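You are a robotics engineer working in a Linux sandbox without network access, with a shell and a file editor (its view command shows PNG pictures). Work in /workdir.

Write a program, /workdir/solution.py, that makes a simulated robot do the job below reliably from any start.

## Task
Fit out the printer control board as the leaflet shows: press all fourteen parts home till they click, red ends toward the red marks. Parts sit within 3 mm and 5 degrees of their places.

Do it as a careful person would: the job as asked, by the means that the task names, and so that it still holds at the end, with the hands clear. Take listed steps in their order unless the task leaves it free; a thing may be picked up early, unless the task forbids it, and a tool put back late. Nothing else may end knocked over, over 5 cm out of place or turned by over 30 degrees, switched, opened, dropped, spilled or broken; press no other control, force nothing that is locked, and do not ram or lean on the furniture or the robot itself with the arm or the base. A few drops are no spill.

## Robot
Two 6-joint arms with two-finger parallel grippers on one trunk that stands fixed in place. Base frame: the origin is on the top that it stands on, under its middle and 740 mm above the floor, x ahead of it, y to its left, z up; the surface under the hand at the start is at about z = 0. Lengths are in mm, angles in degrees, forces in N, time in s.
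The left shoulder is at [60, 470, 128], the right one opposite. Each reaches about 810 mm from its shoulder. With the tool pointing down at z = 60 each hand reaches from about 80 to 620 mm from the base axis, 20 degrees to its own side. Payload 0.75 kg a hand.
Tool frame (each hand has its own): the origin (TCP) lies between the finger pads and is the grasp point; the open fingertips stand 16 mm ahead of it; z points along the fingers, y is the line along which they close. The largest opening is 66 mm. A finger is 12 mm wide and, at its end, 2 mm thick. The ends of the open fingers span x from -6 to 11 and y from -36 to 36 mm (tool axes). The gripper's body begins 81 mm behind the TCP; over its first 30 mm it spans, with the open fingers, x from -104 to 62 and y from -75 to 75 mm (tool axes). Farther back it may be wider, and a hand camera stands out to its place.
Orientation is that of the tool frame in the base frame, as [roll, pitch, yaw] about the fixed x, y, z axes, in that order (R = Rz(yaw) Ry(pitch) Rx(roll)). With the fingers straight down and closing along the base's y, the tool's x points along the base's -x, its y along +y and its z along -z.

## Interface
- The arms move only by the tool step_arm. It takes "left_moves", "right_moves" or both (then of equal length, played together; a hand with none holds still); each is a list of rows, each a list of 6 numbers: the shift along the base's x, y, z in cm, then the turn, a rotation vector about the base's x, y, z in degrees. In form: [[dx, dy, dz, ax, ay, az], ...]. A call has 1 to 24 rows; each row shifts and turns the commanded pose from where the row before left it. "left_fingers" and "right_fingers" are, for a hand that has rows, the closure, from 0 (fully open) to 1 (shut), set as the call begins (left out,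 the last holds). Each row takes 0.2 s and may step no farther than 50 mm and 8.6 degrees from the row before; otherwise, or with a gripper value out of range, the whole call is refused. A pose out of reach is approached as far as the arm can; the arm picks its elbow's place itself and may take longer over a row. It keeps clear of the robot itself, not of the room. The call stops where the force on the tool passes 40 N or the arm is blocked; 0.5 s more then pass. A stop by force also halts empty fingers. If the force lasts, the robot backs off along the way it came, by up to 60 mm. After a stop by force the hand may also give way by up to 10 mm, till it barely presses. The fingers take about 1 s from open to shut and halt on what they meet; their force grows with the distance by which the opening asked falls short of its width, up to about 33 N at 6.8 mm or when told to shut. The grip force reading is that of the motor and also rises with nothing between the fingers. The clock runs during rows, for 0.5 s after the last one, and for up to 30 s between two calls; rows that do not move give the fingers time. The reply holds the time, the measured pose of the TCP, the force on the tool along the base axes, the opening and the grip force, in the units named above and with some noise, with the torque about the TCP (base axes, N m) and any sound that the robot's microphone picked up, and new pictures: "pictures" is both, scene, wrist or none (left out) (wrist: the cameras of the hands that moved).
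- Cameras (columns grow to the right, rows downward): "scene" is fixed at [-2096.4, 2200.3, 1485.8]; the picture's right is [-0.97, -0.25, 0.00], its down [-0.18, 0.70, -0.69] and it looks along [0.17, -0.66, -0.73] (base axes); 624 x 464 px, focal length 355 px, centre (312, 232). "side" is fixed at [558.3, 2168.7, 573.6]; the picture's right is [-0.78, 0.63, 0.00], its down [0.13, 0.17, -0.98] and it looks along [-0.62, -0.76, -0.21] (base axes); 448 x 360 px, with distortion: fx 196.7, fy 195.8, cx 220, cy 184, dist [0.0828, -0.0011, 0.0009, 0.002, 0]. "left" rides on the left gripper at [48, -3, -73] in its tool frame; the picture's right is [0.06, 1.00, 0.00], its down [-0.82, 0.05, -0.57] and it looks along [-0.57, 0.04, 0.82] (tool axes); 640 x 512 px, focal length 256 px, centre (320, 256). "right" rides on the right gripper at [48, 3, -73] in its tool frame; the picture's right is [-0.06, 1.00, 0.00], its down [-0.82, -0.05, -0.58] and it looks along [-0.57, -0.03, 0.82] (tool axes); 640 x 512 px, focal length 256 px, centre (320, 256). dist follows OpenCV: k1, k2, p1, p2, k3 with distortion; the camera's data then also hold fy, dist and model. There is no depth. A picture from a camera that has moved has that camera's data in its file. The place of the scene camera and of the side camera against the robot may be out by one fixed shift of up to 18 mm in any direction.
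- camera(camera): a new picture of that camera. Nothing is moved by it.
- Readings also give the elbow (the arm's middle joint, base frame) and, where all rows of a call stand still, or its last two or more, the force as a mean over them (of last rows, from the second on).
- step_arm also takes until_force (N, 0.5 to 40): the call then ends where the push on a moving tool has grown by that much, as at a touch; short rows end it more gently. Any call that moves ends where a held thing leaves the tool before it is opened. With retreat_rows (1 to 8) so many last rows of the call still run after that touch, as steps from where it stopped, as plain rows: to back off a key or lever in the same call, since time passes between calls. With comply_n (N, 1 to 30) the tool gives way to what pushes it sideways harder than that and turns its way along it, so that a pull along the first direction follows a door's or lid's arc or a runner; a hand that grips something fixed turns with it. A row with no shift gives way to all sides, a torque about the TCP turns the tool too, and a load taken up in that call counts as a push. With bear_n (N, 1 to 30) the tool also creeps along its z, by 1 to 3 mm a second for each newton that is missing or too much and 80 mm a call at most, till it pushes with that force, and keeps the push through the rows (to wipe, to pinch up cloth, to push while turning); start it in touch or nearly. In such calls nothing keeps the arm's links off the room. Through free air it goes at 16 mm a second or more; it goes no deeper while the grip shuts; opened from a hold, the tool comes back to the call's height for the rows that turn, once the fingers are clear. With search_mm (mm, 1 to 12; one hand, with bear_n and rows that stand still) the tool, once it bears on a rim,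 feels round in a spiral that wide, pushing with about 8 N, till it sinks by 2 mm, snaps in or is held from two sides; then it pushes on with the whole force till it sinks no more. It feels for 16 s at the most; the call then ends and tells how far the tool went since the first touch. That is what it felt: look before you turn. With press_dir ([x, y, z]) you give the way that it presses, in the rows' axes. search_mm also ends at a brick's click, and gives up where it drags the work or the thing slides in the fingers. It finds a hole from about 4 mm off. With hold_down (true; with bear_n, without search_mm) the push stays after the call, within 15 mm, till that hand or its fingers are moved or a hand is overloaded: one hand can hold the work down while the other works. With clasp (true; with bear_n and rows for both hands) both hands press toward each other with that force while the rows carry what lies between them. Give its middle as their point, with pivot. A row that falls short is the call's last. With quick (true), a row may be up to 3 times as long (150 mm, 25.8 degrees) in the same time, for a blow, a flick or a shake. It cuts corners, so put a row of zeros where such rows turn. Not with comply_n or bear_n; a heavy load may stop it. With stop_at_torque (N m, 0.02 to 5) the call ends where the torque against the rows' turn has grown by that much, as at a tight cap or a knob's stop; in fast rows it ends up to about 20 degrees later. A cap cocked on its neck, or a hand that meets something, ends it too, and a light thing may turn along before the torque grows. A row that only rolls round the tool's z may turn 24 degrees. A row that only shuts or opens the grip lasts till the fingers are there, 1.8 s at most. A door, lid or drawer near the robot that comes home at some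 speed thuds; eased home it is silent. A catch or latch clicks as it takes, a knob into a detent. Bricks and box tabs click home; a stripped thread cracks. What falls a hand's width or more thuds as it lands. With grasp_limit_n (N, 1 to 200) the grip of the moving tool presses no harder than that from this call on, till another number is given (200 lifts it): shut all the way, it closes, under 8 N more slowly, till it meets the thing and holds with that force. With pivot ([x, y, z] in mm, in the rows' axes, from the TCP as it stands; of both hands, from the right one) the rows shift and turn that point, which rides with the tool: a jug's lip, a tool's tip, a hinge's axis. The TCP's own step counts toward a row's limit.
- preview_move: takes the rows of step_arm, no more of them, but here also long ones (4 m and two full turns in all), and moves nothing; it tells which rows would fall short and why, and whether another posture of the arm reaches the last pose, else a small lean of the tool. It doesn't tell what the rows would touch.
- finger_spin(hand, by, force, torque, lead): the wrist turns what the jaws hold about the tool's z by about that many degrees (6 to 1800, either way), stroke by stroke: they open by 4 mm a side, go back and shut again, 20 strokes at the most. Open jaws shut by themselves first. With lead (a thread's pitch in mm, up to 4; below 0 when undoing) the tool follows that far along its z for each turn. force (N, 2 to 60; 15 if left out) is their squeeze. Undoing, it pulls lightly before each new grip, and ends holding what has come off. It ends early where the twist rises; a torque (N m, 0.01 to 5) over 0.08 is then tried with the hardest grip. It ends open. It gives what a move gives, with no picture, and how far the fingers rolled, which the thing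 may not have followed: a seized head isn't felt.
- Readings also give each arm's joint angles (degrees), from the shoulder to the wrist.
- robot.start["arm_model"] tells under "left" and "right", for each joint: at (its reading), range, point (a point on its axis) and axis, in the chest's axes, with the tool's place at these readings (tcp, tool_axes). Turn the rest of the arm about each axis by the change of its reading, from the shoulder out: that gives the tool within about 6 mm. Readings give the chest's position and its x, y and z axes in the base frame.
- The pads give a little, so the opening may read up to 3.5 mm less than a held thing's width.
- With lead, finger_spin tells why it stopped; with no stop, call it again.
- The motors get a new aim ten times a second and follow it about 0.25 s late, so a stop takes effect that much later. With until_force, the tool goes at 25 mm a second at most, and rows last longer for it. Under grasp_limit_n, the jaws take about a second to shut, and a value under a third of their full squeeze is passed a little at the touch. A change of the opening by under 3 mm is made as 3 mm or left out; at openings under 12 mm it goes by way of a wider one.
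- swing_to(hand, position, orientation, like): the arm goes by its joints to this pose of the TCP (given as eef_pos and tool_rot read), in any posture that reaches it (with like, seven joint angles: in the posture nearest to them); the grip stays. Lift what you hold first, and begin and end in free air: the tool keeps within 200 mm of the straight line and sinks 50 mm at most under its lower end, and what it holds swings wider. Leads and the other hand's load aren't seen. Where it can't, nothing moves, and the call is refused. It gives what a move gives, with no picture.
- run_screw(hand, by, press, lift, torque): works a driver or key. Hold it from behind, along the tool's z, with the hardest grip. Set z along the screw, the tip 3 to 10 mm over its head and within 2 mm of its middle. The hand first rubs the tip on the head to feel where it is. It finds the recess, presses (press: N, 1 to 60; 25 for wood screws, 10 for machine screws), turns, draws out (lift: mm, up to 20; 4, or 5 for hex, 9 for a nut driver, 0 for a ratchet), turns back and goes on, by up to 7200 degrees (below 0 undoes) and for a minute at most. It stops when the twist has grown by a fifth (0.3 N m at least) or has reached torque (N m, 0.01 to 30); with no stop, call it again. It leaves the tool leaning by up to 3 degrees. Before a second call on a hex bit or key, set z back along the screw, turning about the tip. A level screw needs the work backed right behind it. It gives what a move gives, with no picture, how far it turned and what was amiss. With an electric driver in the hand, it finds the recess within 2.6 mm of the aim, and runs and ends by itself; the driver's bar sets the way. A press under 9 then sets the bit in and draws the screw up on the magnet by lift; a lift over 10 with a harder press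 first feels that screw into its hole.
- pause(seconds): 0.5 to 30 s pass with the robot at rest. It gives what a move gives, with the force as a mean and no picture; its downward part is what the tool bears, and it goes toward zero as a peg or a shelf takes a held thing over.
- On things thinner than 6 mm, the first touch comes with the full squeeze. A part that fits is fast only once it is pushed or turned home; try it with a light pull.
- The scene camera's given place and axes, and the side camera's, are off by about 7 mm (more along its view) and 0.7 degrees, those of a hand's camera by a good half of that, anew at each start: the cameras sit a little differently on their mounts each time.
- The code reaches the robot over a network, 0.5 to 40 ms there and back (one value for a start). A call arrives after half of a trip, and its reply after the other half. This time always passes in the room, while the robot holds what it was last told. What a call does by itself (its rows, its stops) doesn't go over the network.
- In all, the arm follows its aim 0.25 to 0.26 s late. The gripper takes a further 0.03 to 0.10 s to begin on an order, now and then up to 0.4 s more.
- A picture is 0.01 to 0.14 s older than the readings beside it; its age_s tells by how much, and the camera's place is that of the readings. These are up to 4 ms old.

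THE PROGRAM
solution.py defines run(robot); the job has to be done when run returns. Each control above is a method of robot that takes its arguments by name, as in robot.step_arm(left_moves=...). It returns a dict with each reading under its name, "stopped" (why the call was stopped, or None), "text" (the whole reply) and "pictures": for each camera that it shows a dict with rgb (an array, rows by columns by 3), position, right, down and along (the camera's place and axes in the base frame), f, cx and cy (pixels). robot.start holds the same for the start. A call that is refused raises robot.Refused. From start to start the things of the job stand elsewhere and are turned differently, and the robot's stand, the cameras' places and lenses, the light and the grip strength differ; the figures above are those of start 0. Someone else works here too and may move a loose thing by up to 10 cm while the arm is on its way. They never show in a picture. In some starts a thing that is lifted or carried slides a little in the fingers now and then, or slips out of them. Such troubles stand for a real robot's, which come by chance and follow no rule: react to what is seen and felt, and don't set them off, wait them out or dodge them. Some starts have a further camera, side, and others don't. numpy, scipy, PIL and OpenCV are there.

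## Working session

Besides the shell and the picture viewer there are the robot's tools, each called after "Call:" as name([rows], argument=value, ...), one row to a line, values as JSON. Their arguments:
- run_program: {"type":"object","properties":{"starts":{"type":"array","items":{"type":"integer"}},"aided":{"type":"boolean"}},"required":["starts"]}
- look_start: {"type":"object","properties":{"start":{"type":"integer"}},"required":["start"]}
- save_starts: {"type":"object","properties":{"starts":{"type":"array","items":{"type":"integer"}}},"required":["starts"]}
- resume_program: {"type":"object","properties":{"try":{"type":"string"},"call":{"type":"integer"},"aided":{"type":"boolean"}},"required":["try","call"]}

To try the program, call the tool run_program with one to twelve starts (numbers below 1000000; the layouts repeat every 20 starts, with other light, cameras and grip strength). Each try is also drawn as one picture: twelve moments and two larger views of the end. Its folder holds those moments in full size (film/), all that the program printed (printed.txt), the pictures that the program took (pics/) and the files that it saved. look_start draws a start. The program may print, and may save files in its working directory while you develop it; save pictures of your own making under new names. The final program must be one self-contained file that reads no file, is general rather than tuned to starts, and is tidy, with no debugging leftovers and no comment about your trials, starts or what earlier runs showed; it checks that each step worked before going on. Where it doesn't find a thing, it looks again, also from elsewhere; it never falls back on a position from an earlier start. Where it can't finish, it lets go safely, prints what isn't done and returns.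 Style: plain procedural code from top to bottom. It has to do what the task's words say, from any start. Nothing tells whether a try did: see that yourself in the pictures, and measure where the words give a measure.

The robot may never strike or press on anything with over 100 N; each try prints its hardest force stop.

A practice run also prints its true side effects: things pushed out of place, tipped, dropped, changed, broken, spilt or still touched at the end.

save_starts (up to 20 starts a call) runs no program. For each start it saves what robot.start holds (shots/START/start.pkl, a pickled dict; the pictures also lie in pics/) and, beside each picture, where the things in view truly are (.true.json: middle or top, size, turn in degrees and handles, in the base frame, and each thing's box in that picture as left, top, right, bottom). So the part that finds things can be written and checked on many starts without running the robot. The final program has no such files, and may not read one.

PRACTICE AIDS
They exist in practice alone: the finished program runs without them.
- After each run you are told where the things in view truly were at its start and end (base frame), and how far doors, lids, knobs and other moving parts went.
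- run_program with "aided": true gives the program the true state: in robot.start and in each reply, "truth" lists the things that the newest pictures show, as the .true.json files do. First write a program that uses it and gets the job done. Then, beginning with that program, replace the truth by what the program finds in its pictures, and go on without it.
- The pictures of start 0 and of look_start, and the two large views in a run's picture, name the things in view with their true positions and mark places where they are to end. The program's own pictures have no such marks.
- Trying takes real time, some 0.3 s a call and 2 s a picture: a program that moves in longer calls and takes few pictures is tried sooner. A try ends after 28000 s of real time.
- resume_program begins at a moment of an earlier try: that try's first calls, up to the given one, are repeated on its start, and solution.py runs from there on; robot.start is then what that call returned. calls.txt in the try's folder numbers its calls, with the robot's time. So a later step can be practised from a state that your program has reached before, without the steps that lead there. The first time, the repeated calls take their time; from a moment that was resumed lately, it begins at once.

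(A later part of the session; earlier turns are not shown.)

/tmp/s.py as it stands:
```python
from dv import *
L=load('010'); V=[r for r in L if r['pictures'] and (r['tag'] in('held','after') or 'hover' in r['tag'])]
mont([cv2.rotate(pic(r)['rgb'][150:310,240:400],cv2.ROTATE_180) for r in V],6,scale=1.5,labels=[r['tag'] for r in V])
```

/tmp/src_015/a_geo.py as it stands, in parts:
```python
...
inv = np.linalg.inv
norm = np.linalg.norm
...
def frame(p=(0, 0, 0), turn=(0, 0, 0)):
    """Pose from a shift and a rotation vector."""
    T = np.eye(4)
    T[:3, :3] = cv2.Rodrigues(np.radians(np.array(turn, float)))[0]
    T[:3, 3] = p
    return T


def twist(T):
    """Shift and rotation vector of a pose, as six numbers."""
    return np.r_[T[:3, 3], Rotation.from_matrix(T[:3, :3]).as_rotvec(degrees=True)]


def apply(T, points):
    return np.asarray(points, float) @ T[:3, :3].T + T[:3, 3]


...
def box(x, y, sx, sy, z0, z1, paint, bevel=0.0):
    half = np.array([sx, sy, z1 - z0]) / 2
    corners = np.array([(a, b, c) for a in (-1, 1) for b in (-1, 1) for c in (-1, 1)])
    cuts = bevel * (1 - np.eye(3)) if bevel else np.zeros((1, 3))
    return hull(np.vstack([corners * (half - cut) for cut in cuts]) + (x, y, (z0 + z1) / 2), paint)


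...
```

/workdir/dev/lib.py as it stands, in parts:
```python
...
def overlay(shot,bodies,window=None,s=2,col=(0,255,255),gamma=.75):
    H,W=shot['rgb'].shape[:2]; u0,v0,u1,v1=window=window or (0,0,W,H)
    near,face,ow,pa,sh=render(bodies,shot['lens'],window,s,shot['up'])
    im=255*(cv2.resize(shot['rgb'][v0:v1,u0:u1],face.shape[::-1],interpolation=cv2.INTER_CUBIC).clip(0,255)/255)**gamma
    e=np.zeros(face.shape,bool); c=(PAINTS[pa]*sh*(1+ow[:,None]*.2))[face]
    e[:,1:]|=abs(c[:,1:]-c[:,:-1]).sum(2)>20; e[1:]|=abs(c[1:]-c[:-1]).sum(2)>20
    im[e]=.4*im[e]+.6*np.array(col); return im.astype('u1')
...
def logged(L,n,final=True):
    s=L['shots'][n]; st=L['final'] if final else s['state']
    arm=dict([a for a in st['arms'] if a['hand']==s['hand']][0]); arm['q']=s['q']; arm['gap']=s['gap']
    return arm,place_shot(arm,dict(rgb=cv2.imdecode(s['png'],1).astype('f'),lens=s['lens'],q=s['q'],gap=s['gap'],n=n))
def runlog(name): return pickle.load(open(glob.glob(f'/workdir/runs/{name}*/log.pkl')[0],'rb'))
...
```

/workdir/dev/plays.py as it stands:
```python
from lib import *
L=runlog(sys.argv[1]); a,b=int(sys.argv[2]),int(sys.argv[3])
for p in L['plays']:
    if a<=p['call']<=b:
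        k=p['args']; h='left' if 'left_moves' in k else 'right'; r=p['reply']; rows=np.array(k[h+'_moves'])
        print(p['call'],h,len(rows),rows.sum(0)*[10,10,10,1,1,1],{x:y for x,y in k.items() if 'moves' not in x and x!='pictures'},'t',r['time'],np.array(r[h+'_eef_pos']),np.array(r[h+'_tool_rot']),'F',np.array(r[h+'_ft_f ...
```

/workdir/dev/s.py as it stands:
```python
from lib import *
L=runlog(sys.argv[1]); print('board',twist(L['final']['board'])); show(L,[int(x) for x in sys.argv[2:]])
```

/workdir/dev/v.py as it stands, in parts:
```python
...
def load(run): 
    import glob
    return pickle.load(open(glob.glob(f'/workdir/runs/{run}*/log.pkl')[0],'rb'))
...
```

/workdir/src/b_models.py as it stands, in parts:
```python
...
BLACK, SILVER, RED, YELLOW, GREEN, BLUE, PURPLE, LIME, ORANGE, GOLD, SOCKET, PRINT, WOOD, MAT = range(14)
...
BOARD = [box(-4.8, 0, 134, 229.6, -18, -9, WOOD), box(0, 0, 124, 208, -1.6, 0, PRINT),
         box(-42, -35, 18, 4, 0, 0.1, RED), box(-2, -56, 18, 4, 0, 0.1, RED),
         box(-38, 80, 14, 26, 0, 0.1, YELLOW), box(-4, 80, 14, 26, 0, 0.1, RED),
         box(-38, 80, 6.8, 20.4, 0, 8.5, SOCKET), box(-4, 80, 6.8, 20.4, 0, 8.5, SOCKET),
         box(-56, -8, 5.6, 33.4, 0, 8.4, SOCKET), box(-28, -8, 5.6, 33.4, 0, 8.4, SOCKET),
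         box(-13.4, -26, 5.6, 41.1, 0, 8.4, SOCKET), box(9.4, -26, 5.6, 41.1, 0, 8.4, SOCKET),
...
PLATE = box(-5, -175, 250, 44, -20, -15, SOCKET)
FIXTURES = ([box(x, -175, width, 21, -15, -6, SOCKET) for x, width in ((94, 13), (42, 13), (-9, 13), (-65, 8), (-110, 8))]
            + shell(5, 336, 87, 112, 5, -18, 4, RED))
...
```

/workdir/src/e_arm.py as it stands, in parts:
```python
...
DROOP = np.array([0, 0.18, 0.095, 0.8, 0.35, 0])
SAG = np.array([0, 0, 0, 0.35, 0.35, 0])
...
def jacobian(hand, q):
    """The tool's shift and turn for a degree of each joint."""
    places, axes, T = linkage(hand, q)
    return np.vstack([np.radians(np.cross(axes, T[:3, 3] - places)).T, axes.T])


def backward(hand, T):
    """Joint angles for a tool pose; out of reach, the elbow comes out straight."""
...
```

View /tmp/a.png

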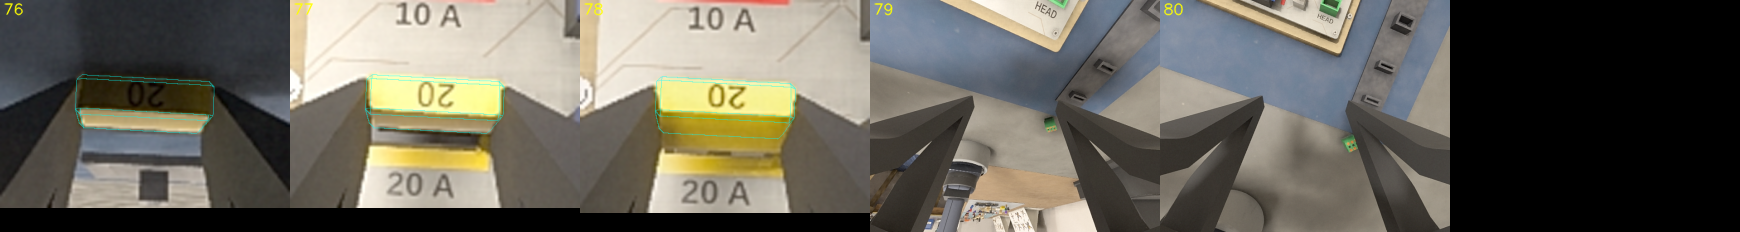

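```bash
cd /workdir; for d in runs/01[4-7]_start*; do awk -v d=$(basename $d) '/====/{k=$3" "$4} /pick (left|right)/{for(i=1;i<=NF;i++) if($i=="tilt") t=$(i+1); h=$3} / press /{ if(t>=30) print d,k,h,t,$0}' $d/trace.txt; done | sed 's/  */ /g' | cut -c1-150
```

```text
014_start4 8 yellow left 50 [396/106] press True [ 0.1 0.1 8.5 -0. 0. -0.2] [-0.8 0. 7. -0.1 0.4 -0.1] [-0.8 -2. 0.5 -2. 1.5 -0.1] [-0.7 1.7 2.1]
014_start4 9 red left 50 [434/116] press True [ 0.3 -0.2 10.6 0.2 -0.1 0. ] [ 0.1 -0.1 7. 0.1 -0.4 0.1] [ 0.4 0.8 2.1 0.3 -1.3 0.3] [ 7.8 -4.3 4.3]
015_start20 6 relay right 50 [252/98] press False [-0.2 -0.2 7.8 -0.5 0.1 -0.1] [ 7.3 6.2 -0.5 -2.9 -1.8 0.5] 20.9
015_start20 6 relay right 50 [259/99] press False [ 0.2 0.2 7.2 0.1 -0.3 -0.1] [-5.1 -2.4 -0.6 -2.8 -1.5 0.9] 20.9
015_start20 6 relay right 50 [265/101] press True [-0.7 0.2 7.1 0.1 0.2 0.1] [-0. -2.4 -0.6 -2.3 -0.1 -0.1] 20.9
015_start20 8 yellow left 47 [341/128] press False [-0. -0.5 6.1 -0.1 -0.1 -0. ] [ 1.6 2.4 -6.2 -1.9 1.4 -0.4] 17.8
015_start20 8 yellow left 47 [345/129] press False [ 0.6 0.6 2.1 0.1 -0.4 -0.2] [ 5.3 22.1 -13.4 -0.1 0.2 -1.6] 17.8
015_start20 8 yellow left 47 [355/131] press False [-0.6 -1. 5.3 -0.4 0.3 0.2] [ 3.3 11.6 -12.2 -1.2 1.5 -0.7] 17.9
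015_start20 8 yellow left 47 [400/143] press False [-1.2 -0.4 4.2 -0. -0. -0. ] [-2.5 1.5 -5.7 -1.4 0.9 -1.7] 17.9
015_start20 8 yellow left 47 [407/144] press False [-0.3 0.1 3.9 0. -0.4 -0.1] [ 6.6 -0.2 -6.7 -0.5 0.1 -3.2] 17.8
015_start20 8 yellow left 47 [414/146] press False [-0.1 0.4 4.4 0.2 0.3 0. ] [ 4. 5.2 -7.3 -2.2 1.5 -1.5] 17.8
015_start20 8 yellow left 47 [434/153] press True [-1.1 0.5 6.7 -0.3 0.1 -0.3] [-1.3 -2. -0.8 -3.6 1.2 0.1] 17.9
015_start20 9 red left 50 [475/164] press True [ 0.5 0.8 5.8 -0.1 -0.4 0.1] [ 1. 0.5 0.2 -0.1 -1.3 -0.2] 17.8
015_start20 11 terminal right 50 [515/176] press True [-0.5 0.3 6.6 -0.1 -0.1 -0.2] [ 0.8 -0. -1.5 -0.2 -2.3 -0.5] 12.7
015_start21 8 yellow left 47 [300/105] press True [-0.6 0.2 6.8 -0.4 0.2 -0.2] [-0.9 -1.3 0.3 -2. 1.4 0.1] 17.9
015_start21 9 red left 50 [334/116] press True [ 0.1 0.2 7.1 -0.1 -0.2 0.1] [ 1. 0.1 0.2 0. -1.1 -0. ] 17.9
015_start21 11 terminal right 50 [385/133] press True [ 0.7 0.6 6. -0. -0.3 0.3] [ 0.5 -0.2 -0.6 -0.7 -1.4 0.1] 12.8
015_start22 8 yellow left 47 [232/87] press True [-0.7 0.6 7.4 -0.4 0. -0.2] [-1.2 -1. 1.6 -1.7 1.5 -0.3] 17.8
015_start22 9 red left 50 [288/104] press True [ 0.5 0.3 6.4 -0.1 -0.3 -0.2] [ 1.1 0.3 -0.3 -0.4 -1.2 0. ] 17.8
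015_start23 8 yellow left 47 [201/83] press True [-0.8 -0.5 6.1 -0. 0.2 -0.2] [-0.8 -2.7 -0.5 -1.6 1.5 -0.1] 18.0
015_start23 9 red left 50 [232/94] press True [ 0.1 0.2 7.1 -0.1 -0. 0.1] [ 0.5 0.2 -0.2 -0.2 -1.4 0.2] 18.0
016_start24 8 yellow left 47 [240/81] press True [ 0. -0.1 6.2 -0.4 -0.4 -0.4] [-0.2 -2.8 -0. -1.6 0.8 2. ] 18.0
016_start24 9 red left 50 [275/91] press True [ 0. 0.3 6.9 0.1 -0.7 0.4] [ 0.4 0.6 1.4 -0.3 -1.4 -0.1] 17.8
016_start25 8 yellow left 50 [234/83] press True [-0.6 -0.1 6.7 -0.2 0.1 0.1] [-0.3 -1.7 0.2 -2.2 0.4 1.3] 17.9
016_start25 9 red left 50 [291/99] press False [-0.6 0.4 7.6 -0.8 0.1 0.1] [ 0.9 -5.4 4.2 -4.1 -1.3 2.2] 17.9
016_start25 9 red left 50 [319/106] press True [ 0.4 -1.5 8.9 -0.5 0.2 -0.1] [-0.2 -3.7 1.3 -1.8 2.8 -3.9] 17.9
016_start25 11 terminal right 50 [374/121] press True [ 0.6 -0.5 6. -0.2 -0. -0.1] [ 0.3 0.2 -0.4 -0.9 -2.2 1.7] 12.9
016_start26 8 yellow left 50 [293/90] press False [-0.4 0.1 8. -0.2 0.1 -0. ] [-0.7 -5.6 2.6 -2.1 2.2 -0.6] 18.0
016_start26 8 yellow left 50 [314/97] press True [-0.3 -0.5 8.9 -0.2 0.3 0.4] [-1.2 1.1 1.2 -3.1 1.3 0.8] 17.8
016_start26 9 red left 50 [346/107] press True [ 0.5 0.3 8.2 -0. -0.3 -0. ] [ 1.2 2.6 1.1 -0.4 -0.6 -0.1] 17.8
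016_start27 8 yellow left 50 [229/77] press True [ 0.5 -0.8 6.2 -0.1 -0.4 -0.3] [ 0.2 -2.6 -0. -1.2 0.6 0. ] 17.6
016_start27 9 red left 47 [246/82] press True [-0.5 -0.1 6.3 -0.3 -0. -0.2] [ 0.9 0. -0.7 -0.3 -0.9 -0.4] 17.6
016_start28 6 relay left 50 [191/72] press True [ 0.2 0. 7.6 0.4 -0.1 -0. ] [ 0. -0.8 0.4 -1.2 1. -0.3] 20.8
016_start28 7 relay left 47 [213/77] press True [ 0. 0.1 7.6 -0. -0. -0.1] [ 1.2 0.9 1. 1.4 -4.5 1.3] 14.8
016_start28 8 yellow right 47 [232/82] press True [-0.2 -0.5 7.8 -0.2 0.1 -0.1] [ 0.9 1.7 -1. -2.1 -0.7 -3.3] 17.8
016_start28 9 red left 50 [269/92] press True [-0.1 -0.3 3.6 -0.3 -0.4 0.4] [ 1. 0.5 -1.2 0.4 -1.7 0.1] 17.8
016_start29 8 yellow left 47 [216/77] press True [ 0.2 0.2 6.1 -0.4 -0.2 -0.1] [ 0.5 1.7 -0.7 -1.9 0.6 1.9] 17.9
016_start29 9 red left 53 [252/87] press True [ 0.2 0.3 5.6 0.2 -0.1 0.3] [ 0.7 0.5 -0.6 -0.2 -1.1 0.4] 17.9
016_start29 11 terminal right 50 [296/97] press True [-0.2 0.4 3.3 0.2 0.1 0.1] [ 0.4 -0.3 -0.7 -2.4 -1.6 1.2] 15.8
016_start29 12 terminal right 50 [312/102] press True [-0.1 -0.6 5.2 -0.3 -0.4 0.1] [ 0.4 -0.8 -1.1 -2.8 -2. 0.7] 15.8
016_start29 13 terminal right 50 [348/115] press True [ 0.4 0.3 4.9 0.2 -0. 0.1] [ 1.3 -0.3 -1.2 -1.2 -3.5 -1.9] 12.8
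016_start30 8 yellow left 47 [203/70] press True [ 0.2 -0. 4.8 -0.2 -0.3 -0.3] [-1.3 -1.7 -2.5 -1.7 1.3 -0.4] 17.8
016_start30 9 red left 50 [245/80] press True [-0.2 0.2 6.5 0.1 -0.5 0.1] [ 1.2 0.3 0.7 -0.5 -1.4 0.4] 17.8
016_start31 8 yellow left 47 [228/85] press True [-0.2 0.1 6.4 -0.1 0.1 -0.2] [-1.2 -1.9 0.4 -2.3 1.3 -0.4] 17.7
016_start31 9 red left 50 [261/95] press True [-0. -0.5 6.6 -0.1 0.1 0.2] [ 0.9 -0.1 0.2 -0.4 -1.2 -0.2] 17.7
017_start32 8 yellow left 50 [246/81] press True [-0.1 0.4 6.3 -0.3 -0.3 -0.3] [-0.1 -2.3 -0.6 -3.4 -0.1 0.8] 17.8
017_start32 9 red left 50 [285/91] press True [ 0.2 -0.1 5.9 0. -0.1 0.2] [-0.1 -0.2 0.2 -1.6 -0.4 -1.1] 17.8
017_start33 7 relay right 50 [234/78] press True [-0.6 -0.2 7.3 0.3 -0.3 -0.3] [-0.3 -0.4 0.5 -0.4 -2.2 1.2] 14.9
017_start33 8 yellow left 53 [257/83] press True [-0.4 0.1 6.5 -0.4 0. 0. ] [-1.4 -0.8 0. -2. 0.8 0.4] 18.0
017_start33 9 red right 53 [288/93] press True [-0.5 0.2 5.8 -0.2 0.5 -0.1] [-1.1 0.2 0.6 -0.4 1.1 -0. ] 17.7
017_start33 11 terminal right 50 [324/103] press True [ 0.2 -0.5 5.6 -0.1 -0.3 -0.1] [ 0.2 0. -0.3 0.6 0.2 0. ] 15.8
017_start34 8 yellow left 47 [224/75] press False [-0.3 -0.5 7.2 -0.2 0.3 -0.2] [-0.4 -4.9 2.4 -1.4 0.2 -0.1] 17.8
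017_start34 8 yellow left 47 [251/82] press True [ 0.4 -0.2 7.5 -0.5 -0.2 0. ] [-0.2 -1.5 1.2 -1.8 0.1 1.2] 17.8
017_start34 9 red left 50 [280/92] press True [-1.1 -0.1 8.1 0.1 0.2 -0.3] [-0. -1.1 2. -1.7 2.2 3.1] 17.8
017_start34 13 terminal right 47 [354/112] press True [-0.1 0.5 4.3 0.1 0. -0.2] [ 0.3 0. 0.3 -2.1 -1.4 0.6] 16.0
017_start35 5 driver right 32 [180/57] press True [-1.6 0.5 4.1 -0.1 0.3 -0.1] [-2.1 0.2 -1.2 0.7 2.2 -1. ] 8.7
017_start35 8 yellow right 50 [244/77] press True [ 0.4 0.2 6.2 -0.2 -0.3 -0.2] [ 1.1 -1.1 -0.7 -1.5 -1.6 -0.3] 17.9
017_start35 9 red right 50 [264/82] press True [ 0.3 0.5 8. -0.4 0.1 -0.3] [ 0.8 -0.9 1.4 -2.1 0.2 -2.9] 17.9
017_start36 8 yellow left 50 [245/79] press False [-0.6 0.9 6.9 -0.1 0. -0.1] [-0.3 -7.2 2.1 -4.5 0.5 2.2] 17.9
017_start36 8 yellow left 50 [269/86] press True [-0.3 0.2 6.5 -0.4 0.1 -0.1] [-0.1 -2.5 -0.4 -4.3 0.2 1. ] 17.9
017_start36 9 red right 53 [330/101] press True [-0.5 -0.7 6. -0.5 0.1 0. ] [ 0.4 -3.2 -0.4 -2. -0.9 -0.9] 17.9
017_start37 6 relay left 44 [199/66] press True [-0.2 0.9 7.8 0.2 -0.2 0.2] [ 0.9 0.8 0.5 0.1 -2.7 -0.9] 14.8
017_start37 8 yellow left 47 [250/81] press True [-0.5 0.1 6.2 -0.4 -0.1 -0.3] [-0.7 -2.6 -0.3 -1.9 0.7 0.3] 17.9
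017_start37 9 red left 50 [305/97] press True [ 0.5 -0.1 7.4 0.1 -0.2 -0. ] [ 0.7 0.7 -0.4 -0.2 -1.6 -0.2] 17.9
017_start37 11 terminal right 50 [353/112] press True [ 0.9 -1.1 5.9 -0.4 -0.4 0. ] [ 0.8 -1. -0.9 -2.5 -1.7 0.7] 16.0
017_start38 8 yellow left 47 [209/69] press True [-0.4 -0.3 6.7 -0.1 0.1 -0.1] [ 0.4 -0.2 -0.4 -1.4 0.2 1.8] 17.8
017_start38 9 red left 50 [243/79] press True [-0.7 0.5 7.4 -0.4 0.1 0.1] [-0.4 -0.8 0.9 -1.9 -0.7 -1.4] 17.8
017_start38 11 terminal right 44 [276/89] press True [ 0.4 -0.3 5.6 -0.2 -0. 0.2] [ 0.2 -0.3 -0.9 -1.7 -1. 0. ] 15.8
017_start38 12 terminal right 50 [294/94] press True [-0.2 -0.3 6. -0. -0.1 -0. ] [ 0.3 -0.8 -1.1 -2.7 -1.9 0.6] 15.8
017_start39 7 relay right 47 [230/80] press True [-0. 0.5 8.3 -0.1 0.1 0.1] [-0.2 -0.2 1.3 -1.5 0.7 1.6] 20.8
017_start39 8 yellow left 47 [266/90] press True [ 0.8 -1. 7. -0.1 -0.4 0. ] [ 0. -1.2 1. -1.6 0.5 1. ] 17.8
017_start39 9 red right 53 [298/100] press True [ 0.2 -0.1 7.4 0.1 0.3 -0.1] [-1.1 0.1 -0.5 -0.3 1.8 0.7] 17.8
017_start40 6 relay left 50 [198/66] press True [-0. -0.5 7.7 -0.1 -0.1 0.1] [ 0.1 -0.1 0.5 -2.1 0.9 -1.5] 20.8
017_start40 8 yellow left 47 [250/81] press True [-0.7 -0.1 7. -0.4 -0.1 -0. ] [ 0.5 -1.4 0.8 -1.5 0. 0.8] 17.8
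017_start40 9 red left 50 [286/91] press True [-0.2 0.1 6.5 0.2 -0.1 -0.2] [ 1. 0.8 -0.8 -0.5 -0.9 -1.1] 17.8
017_start40 11 terminal right 50 [321/101] press True [ 0.1 -0.3 5.9 0. -0.2 -0.3] [ 0.8 -0.1 -0.9 -0.4 -2.2 0.4] 12.8
017_start41 8 yellow left 47 [217/77] press True [-0.7 -1.6 7.8 -0.3 -0.3 -0.7] [-1. -2.1 2.8 0.3 0.7 -0.5] 17.8
017_start41 9 red left 50 [253/87] press True [-0.3 0.1 6.4 0. -0.3 -0.1] [ 0.7 -0. -0.3 0. -1.4 -0.5] 17.8
017_start41 11 terminal right 50 [294/102] press True [-0.5 -0.1 5.5 0.1 -0. -0.3] [ 0.8 -0.2 -0.8 -1.2 -3. -1.7] 12.9
017_start42 8 yellow left 47 [231/80] press True [ 0.2 0. 7. -0.2 -0.5 -0.2] [ 0.5 -0.3 0. -2.2 0.8 3.1] 17.8
017_start42 9 red left 50 [278/90] press True [ 0.1 -0.8 7.5 -0.4 0.2 0. ] [ 0.6 -0.2 1.2 -1. -0.2 -1.8] 17.8
017_start43 8 yellow left 50 [215/77] press False [-0. -1.5 6.3 -0.4 -0.2 -0.7] [-0.5 -4.3 1.4 -1.1 0.1 -1.3] 17.8
017_start43 8 yellow left 50 [225/78] press False [-0.5 0.1 5.3 -0. 0.3 0.1] [-1.6 1.1 -0. -1. 0. -0.2] 17.8
017_start43 9 red left 50 [298/103] press True [ 0.3 0.4 6.5 -0.3 -0.1 0.1] [ 0.7 -0.1 1.7 -0. -1.1 0.1] 17.8
```

```bash
cd /workdir; cat > dev/t_drift.py <<'E'
from lib import *
import os
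rows=[]
for d in sorted(glob.glob('/workdir/runs/01[67]_start*')):
    L=pickle.load(open(d+'/log.pkl','rb')); P=L['plays']
    for i,p in enumerate(P):
        k=p['args']
        if 'search_mm' not in k: continue
        h='left' if 'left_moves' in k else 'right'
        def rd(r):
            T=frame(r[h+'_eef_pos']); T[:3,:3]=Rotation.from_euler('xyz',r[h+'_tool_rot'],degrees=True).as_matrix(); return T
        A,B=rd(P[i-1]['reply']),rd(p['reply']); q=backward(h,A)
        J=jacobian(h,q); J[:3]+=np.radians(np.cross(J[3:].T,A[:3,:3]@(3.3,0,26))).T
        Jm=np.degrees(J[:3])/1000
        tq=Jm.T@(0,0,1.)
        c=J[:3]@((DROOP+SAG)*tq); 
        dd=apply(B,(3.3,0,26))-apply(A,(3.3,0,26))
        tilt=np.degrees(np.arccos(-A[2,2]))
        rows.append((os.path.basename(d),h,tilt,'snap' in p['reply']['text'],c,dd,backward(h,B)-q,tq,p['reply']['time']-P[i-1]['reply']['time']))
pickle.dump(rows,open('/tmp/drift.pkl','wb'))
for r in rows:
    if r[2]>30 and r[0]>'017': print(r[0],r[1],round(r[2]),r[3],'c',r[4],'d',r[5].round(1),'dq',r[6].round(1),round(r[8]))
C=np.array([r[4] for r in rows]); D=np.array([r[5] for r in rows]); t=np.array([r[2] for r in rows])
for m in (t<30,t>=30):
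    x=C[m,:2].ravel(); y=D[m,:2].ravel(); print(m.sum(),np.corrcoef(x,y)[0,1],x@y/(x@x),x.std(),y.std(),C[m].mean(0),D[m].mean(0))
E
./py dev/t_drift.py
```

```text
017_start32 left 41 True c [ 0.37 -0.28  0.89] d [ 2.3  0.1 -6.9] dq [-1.1  2.1  0.5  4.7  1.1 -6.6] 10
017_start32 left 40 True c [-0.21 -0.24  0.95] d [ 0.   0.5 -5.8] dq [ 0.1  1.9 -1.7 -0.4  1.5  1.3] 4
017_start33 right 41 True c [0.21 0.37 0.88] d [ 0.2 -0.1 -6.7] dq [-0.9  1.3  1.1  6.4  0.5 -8.8] 6
017_start33 left 42 True c [ 0.51 -0.32  1.65] d [ 0.6 -1.1 -6.2] dq [-0.4  0.5  1.2  2.1 -1.2 -2.9] 4
017_start33 right 38 True c [-0.22  0.26  1.08] d [ 0.   0.6 -5.1] dq [-0.1  0.2  0.7  0.3 -0.9 -0.9] 4
017_start33 right 40 True c [-0.17  0.18  0.81] d [ 0.5  0.  -5.9] dq [-0.1 -0.   0.9 -0.  -1.6 -0.7] 3
017_start34 left 46 False c [ 0.41 -0.34  1.28] d [ 3.9 -0.4 -4.8] dq [ 0.1  1.   0.1  1.9 -0.2 -1.7] 17
017_start34 left 46 True c [ 0.41 -0.34  1.29] d [ 1.  -0.7 -6.2] dq [-0.4  1.4 -0.3  1.7  0.6 -3. ] 4
017_start34 left 42 True c [ 0.42 -0.33  1.32] d [ 0.4  1.1 -6. ] dq [-0.6  1.1  0.4  2.6  0.4 -6.8] 6
017_start34 right 43 True c [0.39 0.24 0.86] d [ 1.3  0.  -3.2] dq [ 0.6  0.4  2.  -5.2 -1.   5.9] 8
017_start35 right 30 True c [0.42 0.27 1.05] d [ 0.4 -0.1 -5.2] dq [ 1.   1.1  0.2 -3.4  0.6  4. ] 10
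017_start35 right 37 True c [0.47 0.31 1.37] d [ 1.6  0.3 -6.7] dq [ 0.2  0.2  1.8 -2.4 -2.1  3.4] 6
017_start35 right 38 True c [0.49 0.3  1.45] d [ 1.1  0.  -6.6] dq [ 0.7  2.1 -1.7 -1.9  2.   3.6] 9
017_start36 left 37 False c [ 0.41 -0.34  1.16] d [ 7.8  1.8 -5.9] dq [-0.7  2.2 -0.3  5.2  1.7 -6.5] 7
017_start36 left 38 True c [ 0.41 -0.34  1.16] d [ 2.4  1.5 -7.9] dq [-1.2  1.9  0.5  5.   1.1 -6. ] 6
017_start36 right 36 True c [0.48 0.32 1.44] d [ 2.4  0.6 -6.4] dq [ 0.2  0.7  0.7 -2.1 -1.1  3.3] 4
017_start37 left 47 True c [ 0.2  -0.39  1.16] d [-0.3 -0.4 -7.4] dq [ 1.   1.6  1.  -7.3  1.6  8.9] 18
017_start37 left 43 True c [ 0.39 -0.31  1.06] d [ 2.4  0.1 -6.6] dq [-0.2  1.1  0.7  2.8 -0.4 -4. ] 5
017_start37 left 39 True c [-0.23 -0.24  1.08] d [ 0.9  0.  -7.7] dq [ 0.4  0.1  1.6 -0.5 -1.7  1.9] 4
017_start37 right 40 True c [0.4  0.31 1.16] d [-0.7 -0.4 -6.9] dq [ 0.4  0.2  2.6 -5.3 -2.3  6. ] 8
017_start38 left 44 True c [ 0.38 -0.31  1.01] d [-0.2  0.9 -7. ] dq [-0.6  1.8 -0.5  1.1  1.4 -3.4] 10
017_start38 left 40 True c [-0.25 -0.25  1.  ] d [-1.2 -0.1 -6.4] dq [ 0.1  1.6 -1.  -0.7  0.8  1.9] 4
017_start38 right 45 True c [0.4  0.3  1.07] d [-0.3 -0.9 -6.7] dq [ 0.5  0.9  1.3 -3.3 -0.5  4.6] 5
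017_start38 right 39 True c [0.38 0.3  0.95] d [ 0.1 -0.4 -7.1] dq [ 0.9  0.5  2.6 -5.7 -1.9  6.8] 8
017_start39 right 45 True c [-0.25  0.26  0.99] d [-0.4 -0.  -6.7] dq [-0.1  1.7 -1.1  0.4  0.9 -1.8] 5
017_start39 left 40 True c [ 0.51 -0.31  1.58] d [ 0.4 -0.3 -6. ] dq [-0.4  0.8  0.5  1.9 -0.4 -3.1] 7
017_start39 right 39 True c [-0.23  0.25  1.09] d [ 0.3  1.2 -7.7] dq [-0.3  0.4  1.   0.6 -1.4 -2.1] 6
017_start40 left 38 True c [ 0.41 -0.27  1.  ] d [ 0.2  1.  -6.9] dq [-0.5  0.1  2.8  5.2 -2.5 -5.1] 8
017_start40 left 41 True c [ 0.39 -0.25  0.86] d [ 1.4  1.7 -6. ] dq [-0.3  1.3  0.3  1.9  0.3 -3.1] 12
017_start40 left 42 True c [-0.22 -0.26  0.99] d [ 0.9 -1.1 -7.2] dq [ 0.1  1.3 -0.7 -0.4  0.   1.5] 4
017_start40 right 42 True c [0.3  0.4  1.28] d [ 0.3 -0.6 -7.3] dq [-0.6  0.8  1.4  5.7 -0.9 -6.9] 4
017_start41 left 45 True c [ 0.39 -0.26  0.94] d [ 0.6 -0.1 -5.1] dq [ 0.4  0.3  0.5  0.4 -1.4 -1.3] 10
017_start41 left 41 True c [-0.22 -0.2   0.95] d [-0.1 -0.9 -6.8] dq [ 0.1  0.2  0.9 -0.4 -1.4  1.5] 6
017_start41 right 38 True c [0.29 0.45 1.25] d [-1.   1.7 -5.9] dq [-0.1 -0.1  3.4  8.5 -3.8 -8.3] 8
017_start42 left 40 True c [ 0.37 -0.27  0.85] d [ 0.2  1.3 -7.3] dq [-1.   2.2 -0.4  2.2  1.8 -6.7] 10
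017_start42 left 41 True c [-0.22 -0.27  0.98] d [ 0.6 -0.2 -6.4] dq [-0.1  1.5 -1.4  0.2  0.8  1.7] 4
017_start43 left 40 False c [ 0.38 -0.27  0.87] d [ 2.8 -0.4 -4.8] dq [ 0.2  0.7  0.7  2.1 -1.1 -1.8] 17
017_start43 left 41 False c [ 0.38 -0.27  0.88] d [-1.  -1.  -5.3] dq [-0.7  1.1  0.3  1.9  0.1 -2.2] 17
017_start43 left 40 True c [-0.22 -0.25  0.96] d [-0.4 -0.4 -4.8] dq [ 0.1 -0.3  1.4 -0.2 -1.6  1. ] 5
232 0.5267194293278623 1.5617384477941365 0.2346965404999176 0.6999202056604605 [ 0.18 -0.04  0.98] [ 0.3  -0.1  -5.48]
63 0.2662972290724795 1.409634975531653 0.321116230226974 1.4508552603025744 [ 0.21 -0.09  1.08] [ 0.78  0.1  -6.26]
```

```bash
cd /workdir; for d in runs/01[6-7]_start*; do awk -v d=$(basename $d) '/====/{k=$3" "$4;f=0} /pick (left|right)/{for(i=1;i<=NF;i++) if($i=="tilt") t=$(i+1); h=$3} / press False/{f=1} / press |BACK/{ if(f) print d,k,h,t,$0}' $d/trace.txt; done | sed 's/  */ /g' | cut -c1-150; dev/inc 017_start36 0; ./py dev/plays.py 017_start36 38 56
```

```text
016_start25 9 red left 50 [291/99] press False [-0.6 0.4 7.6 -0.8 0.1 0.1] [ 0.9 -5.4 4.2 -4.1 -1.3 2.2] 17.9
016_start25 9 red left 50 [292/100] BACK
016_start25 9 red left 50 [319/106] press True [ 0.4 -1.5 8.9 -0.5 0.2 -0.1] [-0.2 -3.7 1.3 -1.8 2.8 -3.9] 17.9
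016_start26 1 processor left 8 [79/35] press False [ 0.2 -0.8 4.5 0.4 0.1 -0. ] [ 1. -0.4 4.2 0.6 -0.2 -0.1] 51.5
016_start26 1 processor left 8 [90/36] press True [ 0.7 -0.3 4.1 0.1 -0.1 0.2] [ 0.8 -0.7 -1.6 0.8 -1.2 -0. ] 51.5
016_start26 4 driver left 1 [180/63] press False [-1.7 -2.6 1.4 -0.4 -0.4 0. ] [-1.6 -2.7 1.5 -0.3 -0.3 0. ] 8.8
016_start26 4 driver left 1 [186/64] press False [-0.2 0.2 6.4 0.3 0.1 -0.1] [ 0.1 0.7 2.3 1.1 0.4 -0.2] 8.8
016_start26 4 driver left 1 [190/64] press False [-0.2 -0.2 0.4 -0.1 0.1 0.1] [-0.6 0.4 -0. 0.4 0.5 0.5] 8.8
016_start26 4 driver left 1 [194/64] press False [-0.4 0.3 0.1 0.3 0.5 0.5] [-0.9 0.6 -0.3 1. 1. 0.9] 8.8
016_start26 4 driver left 1 [206/65] press True [ 0.9 -0.1 1.7 -0.4 0.1 0. ] [0.3 0.2 0.5 1.4 1.5 0.1] 8.8
016_start26 8 yellow left 50 [293/90] press False [-0.4 0.1 8. -0.2 0.1 -0. ] [-0.7 -5.6 2.6 -2.1 2.2 -0.6] 18.0
016_start26 8 yellow left 50 [294/91] BACK
016_start26 8 yellow left 50 [314/97] press True [-0.3 -0.5 8.9 -0.2 0.3 0.4] [-1.2 1.1 1.2 -3.1 1.3 0.8] 17.8
016_start27 11 terminal left 8 [286/92] press False [ 0.5 0.1 4.8 -0. -0.1 0. ] [-0.6 -0.4 -0.3 0.3 -0.2 -0.1] 15.8
016_start27 11 terminal left 8 [290/92] press True [ 0. -0.2 0.3 0.3 -0.3 -0.1] [-0.6 -0.7 -1.1 -1.4 2.3 0.3] 15.8
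016_start31 11 terminal left 16 [303/105] press False [-0.4 0.2 4.6 -0. 0.2 -0.3] [-0.6 -0.7 0.4 0.1 0.1 -0.4] 12.9
016_start31 11 terminal left 16 [308/105] press False [ 0.3 -0.3 2.4 -0.1 -0. -0.1] [-0.8 -1.1 1.6 -1.4 2. 0.5] 12.9
016_start31 11 terminal left 16 [315/105] press False [-0.1 -0.6 1. -0.2 0.1 0.2] [-0.8 -1. 0.6 -1.4 1.5 0.3] 12.9
016_start31 11 terminal left 16 [324/106] press True [-0.6 -0.1 6.5 -0.2 0.3 -0.2] [-0.4 -0.3 -0.8 -1.1 1.7 -0.6] 12.9
017_start33 6 relay left 24 [183/66] press False [ 0.1 1.4 8. 0.1 -0.1 -0.2] [-8.3 1.2 -0.6 -1.5 3. 0.5] 14.9
017_start33 6 relay left 24 [184/67] BACK
017_start33 6 relay left 24 [206/73] press False [ 0.3 -0.7 7.4 -0.1 0.2 -0.1] [-1.7 -0.5 3.2 0.8 0.7 -0.5] 14.9
017_start33 6 relay left 24 [210/73] press True [ 1. -0. 0.9 0.1 -0.5 0.1] [ 0.9 -0.8 -2.2 -0.1 0.4 0.2] 14.9
017_start34 8 yellow left 47 [224/75] press False [-0.3 -0.5 7.2 -0.2 0.3 -0.2] [-0.4 -4.9 2.4 -1.4 0.2 -0.1] 17.8
017_start34 8 yellow left 47 [226/76] BACK
017_start34 8 yellow left 47 [251/82] press True [ 0.4 -0.2 7.5 -0.5 -0.2 0. ] [-0.2 -1.5 1.2 -1.8 0.1 1.2] 17.8
017_start35 3 driver left 16 [127/45] press False [-0.1 -1. 3.9 -0.6 0.1 0.1] [-0.7 0.4 -0.3 0.4 1.1 0.1] 8.7
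017_start35 3 driver left 16 [131/45] press True [-0.3 0.1 1. -0.1 -0.3 -0. ] [-0.2 0.1 -0.4 0.6 0.5 0.4] 8.7
017_start36 8 yellow left 50 [245/79] press False [-0.6 0.9 6.9 -0.1 0. -0.1] [-0.3 -7.2 2.1 -4.5 0.5 2.2] 17.9
017_start36 8 yellow left 50 [246/80] BACK
017_start36 8 yellow left 50 [269/86] press True [-0.3 0.2 6.5 -0.4 0.1 -0.1] [-0.1 -2.5 -0.4 -4.3 0.2 1. ] 17.9
017_start39 0 display right 24 [61/31] press False [ 0.3 0.7 3.9 0.2 -0.3 0.4] [ 0. 0.7 -0.1 0.1 -0.7 -2.2] 44.8
017_start39 0 display right 24 [68/31] press True [-0.1 -0.4 0.8 0.2 -0.1 0. ] [-0.6 -0. -2.3 1.4 1.3 -0.3] 44.8
017_start42 2 driver left 0 [107/45] press False [-0.9 -0.1 5.2 0.2 0.4 0. ] [-0.9 -0.2 1.2 0.7 0.8 0.5] 8.9
017_start42 2 driver left 0 [112/45] press True [-0.4 0.3 1.5 0.7 0.7 0.1] [-0.6 0.5 -0.6 1.8 1.5 -0.1] 8.9
017_start43 8 yellow left 50 [215/77] press False [-0. -1.5 6.3 -0.4 -0.2 -0.7] [-0.5 -4.3 1.4 -1.1 0.1 -1.3] 17.8
017_start43 8 yellow left 50 [225/78] press False [-0.5 0.1 5.3 -0. 0.3 0.1] [-1.6 1.1 -0. -1. 0. -0.2] 17.8
017_start43 8 yellow left 50 [232/78] BACK
[40/25] ==== 0 display
[44/28] examine right display [ 436.1 -157.4 6.6] t8.2 -> display [ 435.8 -157.9 7.9] t10.4
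[44/28] pick right w 46 gap 56 tilt 1 cost 0.7 home tip [-0. -0. 3.5]
[50/29] [] stopped in row 1 (right hand): the force on the tool passed its limit at 48 N 
[52/29] NOPICK [58.9, 53.6, 54.3, 54.3]
[54/31] examine right display [ 435.8 -157.9 7.9] t10.4 -> display [ 434.4 -156.7 7.2] t9.9
[54/31] pick right w 46 gap 56 tilt 8 cost 0.9 home tip [ 0. -0. 3.5]
[62/33] held fit 0.00 [] [0. 0. 0.] tip [-0. 1.1 9. ] gap 44.8
[64/34] held fit 0.62 match 0.66 [-0.3 0. -0. ] tip [0. 0.8 9. ] gap 44.8
[71/34] press True [-0.3 0.7 4. -0.1 0.3 0.3] [-0.1 0.6 -1.5 -0.7 -0.5 0.3] 44.8
38 right 17 [  1.81  38.1  -67.98  -1.41  -1.31  89.92] {'right_fingers': 0.0} t 216.4 [ 221.5 -361.4  175.9] [-179.7    1.8  -90.2] F [ 1.4 -1.3  3.7] gap 66.1 
39 right 24 [-56.67 388.92   8.86  -0.25   4.97 -89.81] {'right_fingers': 0.0} t 225.2 [165.8  27.4 177.4] [ 178.9   -1.3 -179.8] F [ -1.8 -12.7  -2.7] gap 66.1 
40 right 2 [0. 0. 0. 0. 0. 0.] {'right_fingers': 0.0} t 226.1 [165.8  27.5 177.4] [ 178.9   -1.3 -179.8] F [ -2.1 -11.1  -3. ] gap 66.1 
41 right 24 [ 218.6  -130.38    8.32   -8.    -23.46  131.07] {'right_fingers': 0.0} t 235.7 [382.6 -99.3 172.1] [-171.6   -3.5  -47.3] F [ 7.9 12.3  2.6] gap 66.1 
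42 right 12 [ 53.52 -67.59  -3.21 -11.66  -7.27  45.23] {'right_fingers': 0.0} t 238.6 [ 437.1 -166.3  170.2] [-178.3  -12.1   -0.2] F [9.2 9.7 1.6] gap 66.1 
43 right 18 [  25.59    5.76 -105.76   13.03   35.4   -39.17] {'right_fingers': 0.0} t 247.4 [ 461.9 -164.1   81. ] [-178.    22.7  -41.3] F [-1.2 -0.1  2.8] gap 66.1 
44 right 21 [-48.82   6.42  -4.95 -11.76 -38.27  55.64] {'right_fingers': 0.0} t 252.2 [ 414.4 -157.3   77.3] [-178.1  -12.8   17.9] F [0.4 0.4 4. ] gap 66.1 
45 right 23 [ 26.97   0.55 -32.56   6.01  18.2  -88.92] {'right_fingers': 0.1515151515151515} t 262.5 [ 439.3 -157.5   42.8] [-179.7    1.6  -71.5] F [2.7 1.6 4. ] gap 55.9 
46 right 7 [  0.49   0.46 -21.31   0.15   0.23  -0.1 ] {} t 264.5 [ 439.6 -157.6   27.4] [-180.     1.4  -71.8] F [-5.5 -4.3 12.7] gap 56.6 
47 right 2 [ 0.16  0.84 -4.8   0.19  0.25  0.13] {} t 265.4 [ 439.8 -157.5   27.2] [-180.     1.7  -71.6] F [-10.7  -8.7  16.7] gap 57.0 
48 right 2 [-0.83  2.82 -4.56  0.05 -0.03 -0.14] {} t 266.3 [ 440.1 -157.4   27.1] [180.    1.8 -71.6] F [-10.2 -10.7  22.3] gap 57.8 
49 right 2 [ 0.52  0.69 -4.47 -0.17 -0.13 -0.07] {} t 267.2 [ 440.5 -157.1   26.8] [-179.8    1.9  -71.6] F [-8.8 -9.  33.7] gap 58.9 
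50 right 2 [0. 0. 0. 0. 0. 0.] {'right_fingers': 1.0} t 268.1 [ 442.8 -154.6   27.7] [-179.3    1.7  -71.5] F [8.  6.2 4.9] gap 53.6 
51 right 2 [0. 0. 0. 0. 0. 0.] {'right_fingers': 0.1515151515151515} t 269.8 [ 442.1 -155.1   27.7] [-179.5    1.9  -71.7] F [-0.4 -0.9 -0.4] gap 54.3 
52 right 8 [ 0.4   1.21 42.24  1.09 -1.04 -0.05] {} t 271.9 [ 436.3 -158.3   54.3] [179.1   1.8 -71.2] F [-0.4  1.1 -6.1] gap 54.3 
53 right 16 [-17.23  -4.12   4.93   6.38 -16.48  15.66] {'right_fingers': 0.0} t 275.8 [ 421.8 -159.9   82.2] [-160.7    1.2  -54.8] F [1.1 0.5 4.8] gap 66.1 
54 right 18 [ 19.09   9.09   1.16 -13.98  17.81  60.65] {'right_fingers': 0.0} t 280.0 [ 441.5 -149.7   83.2] [-178.     9.7    5.8] F [1.2 2.1 3.8] gap 66.1 
55 right 21 [ -1.63  -8.1  -38.35   2.47   1.96 -77.66] {'right_fingers': 0.1515151515151515} t 288.7 [ 439.8 -158.9   43.2] [-179.4    9.5  -72.3] F [0.7 1.3 4.6] gap 55.9 
56 right 2 [ 0.85  1.97  0.33  0.58 -0.27  0.09] {} t 289.7 [ 439.7 -158.    41.3] [-179.4    9.8  -72.4] F [-3.2 -2.1  1.9] gap 55.9 
```

```bash
cd /workdir; ./py dev/s.py 017_start36 27 28 29 30 32 33; ./py - <<'E'
import sys; sys.path.insert(0,'dev')
from lib import *
L=runlog('017_start36')
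for n in (27,29,30,32,33):
    t=L['shots'][n]['truth']; t=t['things'] if isinstance(t,dict) else t
    print(n,[ {k:v for k,v in x.items() if k!='box'} for x in t if norm(np.array(x.get('centre',[0,0,0]))[:2]-(436,-158))<75])
print(L['final']['leaflet'],twist(L['final']['board']))
ims=[]
for n in (29,32):
    arm,s=logged(L,n,False); ims.append((255*(s['rgb']/255)**.6).astype('u1'))
cv2.imwrite('/tmp/b.png',np.hstack(ims)[...,::-1])
E
```

```text
board [337.28 -50.    17.02  -0.07   0.08   0.33]
33 display mine [ 432.5 -157.     7.3] tilt 1 true-mine [ 6.5 -3.   3.7] tilt 0 yaw 18.0
27 [{'name': 'display module', 'centre': [442.0, -161.0, 10.0], 'size': [46.0, 32.0, 16.0], 'yaw': 18.0, 'tilt': 1, 'foot_top_z': [2.0, 18.0]}]
29 [{'name': 'display module', 'centre': [442.0, -161.0, 10.0], 'size': [46.0, 32.0, 16.0], 'yaw': 18.0, 'tilt': 1, 'foot_top_z': [2.0, 18.0]}]
30 [{'name': 'display module', 'centre': [441.0, -160.0, 10.0], 'size': [46.0, 32.0, 16.0], 'yaw': 18.0, 'tilt': 1, 'foot_top_z': [2.0, 18.0]}]
32 [{'name': 'display module', 'centre': [441.0, -160.0, 10.0], 'size': [46.0, 32.0, 16.0], 'yaw': 18.0, 'tilt': 1, 'foot_top_z': [2.0, 18.0]}]
33 [{'name': 'display module', 'centre': [439.0, -160.0, 11.0], 'size': [46.0, 32.0, 16.0], 'yaw': 18.0, 'tilt': 0, 'foot_top_z': [3.0, 19.0]}]
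170.0 [337.28 -50.    17.02  -0.07   0.08   0.33]
```

View /tmp/b.png

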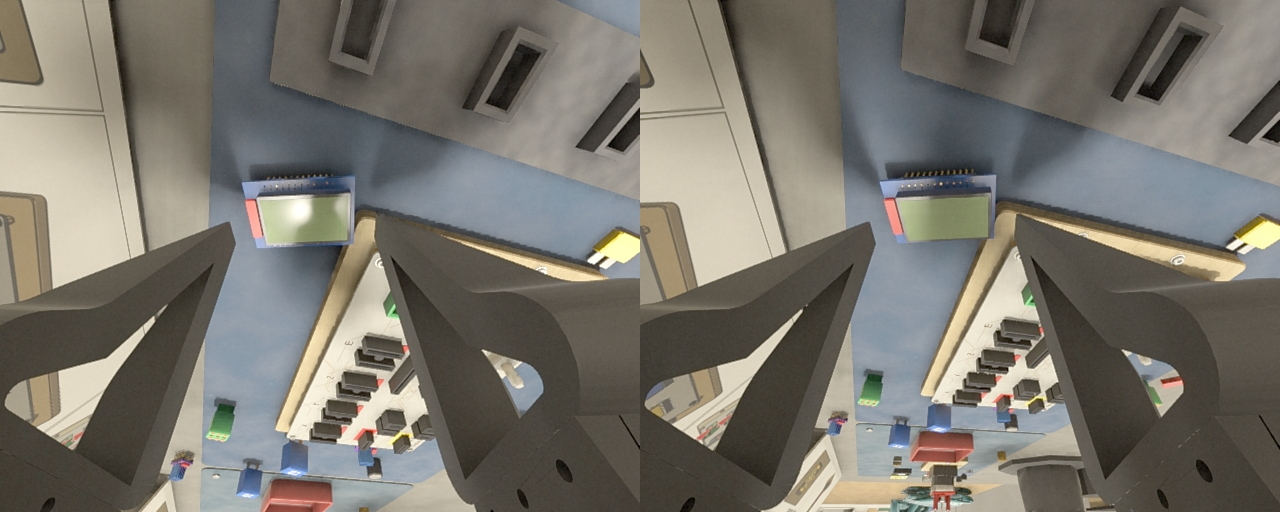

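```bash
cd /workdir; cat > /tmp/t.py <<'E'
import sys; sys.path.insert(0,'dev')
from lib import *
L=runlog('017_start36')
ims=[]
for n in (27,29):
    arm,s=logged(L,n,True)
    B=[box(0,0,143.6,229.6,-18,-9,WOOD)]+BOARD[1:]+FIXTURES+[PLATE]
    ims.append(overlay(s,[(B,inv(s['pose'])@L['final']['board'])],None,1.5,gamma=.6))
cv2.imwrite('/tmp/b.png',np.hstack(ims)[...,::-1])
E
./py /tmp/t.py; cat src/g_calib.py | sed -n 1,60p
```

```text
# Pictures, and measuring the arms against the board.

def take_shot(arm):
    """The picture in the last reply, or else a new one."""
    if arm['hand'] not in (arm['reply'].get('pictures') or {}):
        play(arm, REST * 2, picture=True)
    picture = arm['reply']['pictures'][arm['hand']]
    rgb, f, cx, cy = picture['rgb'], picture['f'], picture['cx'], picture['cy']
    if picture.get('dist') is not None:
        lenses = [np.array([[f, 0, cx - 0.5], [0, fy, cy - 0.5], [0, 0, 1.0]]) for fy in (picture.get('fy', f), f)]
        rgb = cv2.undistort(rgb, lenses[0], np.array(picture['dist'], float), None, lenses[1])
    return place_shot(arm, dict(rgb=rgb.astype('f'), lens=np.array([f, cx, cy], float), q=arm['q'], gap=arm['gap']))


def place_shot(arm, shot):
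    """Sets where the camera was and what the fingers hide."""
    shot['pose'] = true_pose(arm, shot['q']) @ arm['mount']
    shot['up'] = shot['pose'][2, :3]
    shot['hidden'] = grow(cover_of(shot, [(fingers(shot['gap']) + knuckles(shot['gap']), inv(arm['mount']))]), 3)
    return shot


def measure_mount(arm, shots):
    """Finds the camera's place on the hand from the fingers' outline in these pictures."""
    T = inv(arm['mount'])
    dark = [cv2.resize(np.clip(1 - np.ptp(s['rgb'], axis=2) / 14, -1, 1).clip(max=np.clip((100 - s['rgb'].max(2)) / 25, -1, 1)),
                       None, fx=0.5, fy=0.5, interpolation=cv2.INTER_AREA) for s in shots]
    found = []
    for along in range(-24, 25, 3):
        guess = frame((0, 0, along)) @ T
        match = 0
        for shot, darkness in zip(shots, dark):
            height, width = shot['hidden'].shape
            drawn = (render([(fingers(shot['gap']), guess)], shot['lens'], (0, 0, width, height), 0.5, shot['up'])[1] > 0).astype('f')
            outline = drawn - cv2.GaussianBlur(drawn, (0, 0), 5)
            match = match + cv2.matchTemplate(np.pad(darkness, 14, 'edge'), outline, cv2.TM_CCORR) / norm(outline)
        _, score, _, at = cv2.minMaxLoc(match)
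        found.append((score, frame((*(2 * (np.array(at) - 14) / shots[0]['lens'][0] * apply(guess, (0, 0, -5))[2]), 0)) @ guess))
    T = max(found, key=lambda f: f[0])[1]
    for reaches in ((12, 8, 5), (4, 3, 2), (2, 2)):
        total, weighted = np.diag(np.full(6, 0.01)), np.zeros(6)
        for shot in shots:
            bare = dict(shot, hidden=grow(cover_of(shot, [(knuckles(shot['gap']), T)]), 4))
            fitted, score, information = fit_pose(bare, fingers(shot['gap']), T, [3, 3, 3, 2, 2, 2], reaches, own_colours=True)
            total, weighted = total + information * score, weighted + information * score @ twist(inv(T) @ fitted)
        x = np.linalg.solve(total, weighted)
        T = T @ frame(x[:3], x[3:])
    arm['mount'] = inv(T)


def turn_columns(T, places, axes):
    """How a pose moves, in its own frame, for a degree about each of these axes."""
    return np.c_[np.radians(np.cross(axes, T[:3, 3] - places)) @ T[:3, :3], axes @ T[:3, :3]].T


def calibrate(job):
    """Fits the joints' zeros, their sag, the tools' offsets and the board's place to all sights of the board."""
    spread = np.r_[[300, 300, 1.5, 0.1, 0.1, 30], [3, 1.5, 1.5, 3, 3, 3, 0.01, 0.05, 0.15, 0.2, 0.2, 0.01, 1, 1, 1.5, 0.5, 0.5, 0.5] * 2]
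```

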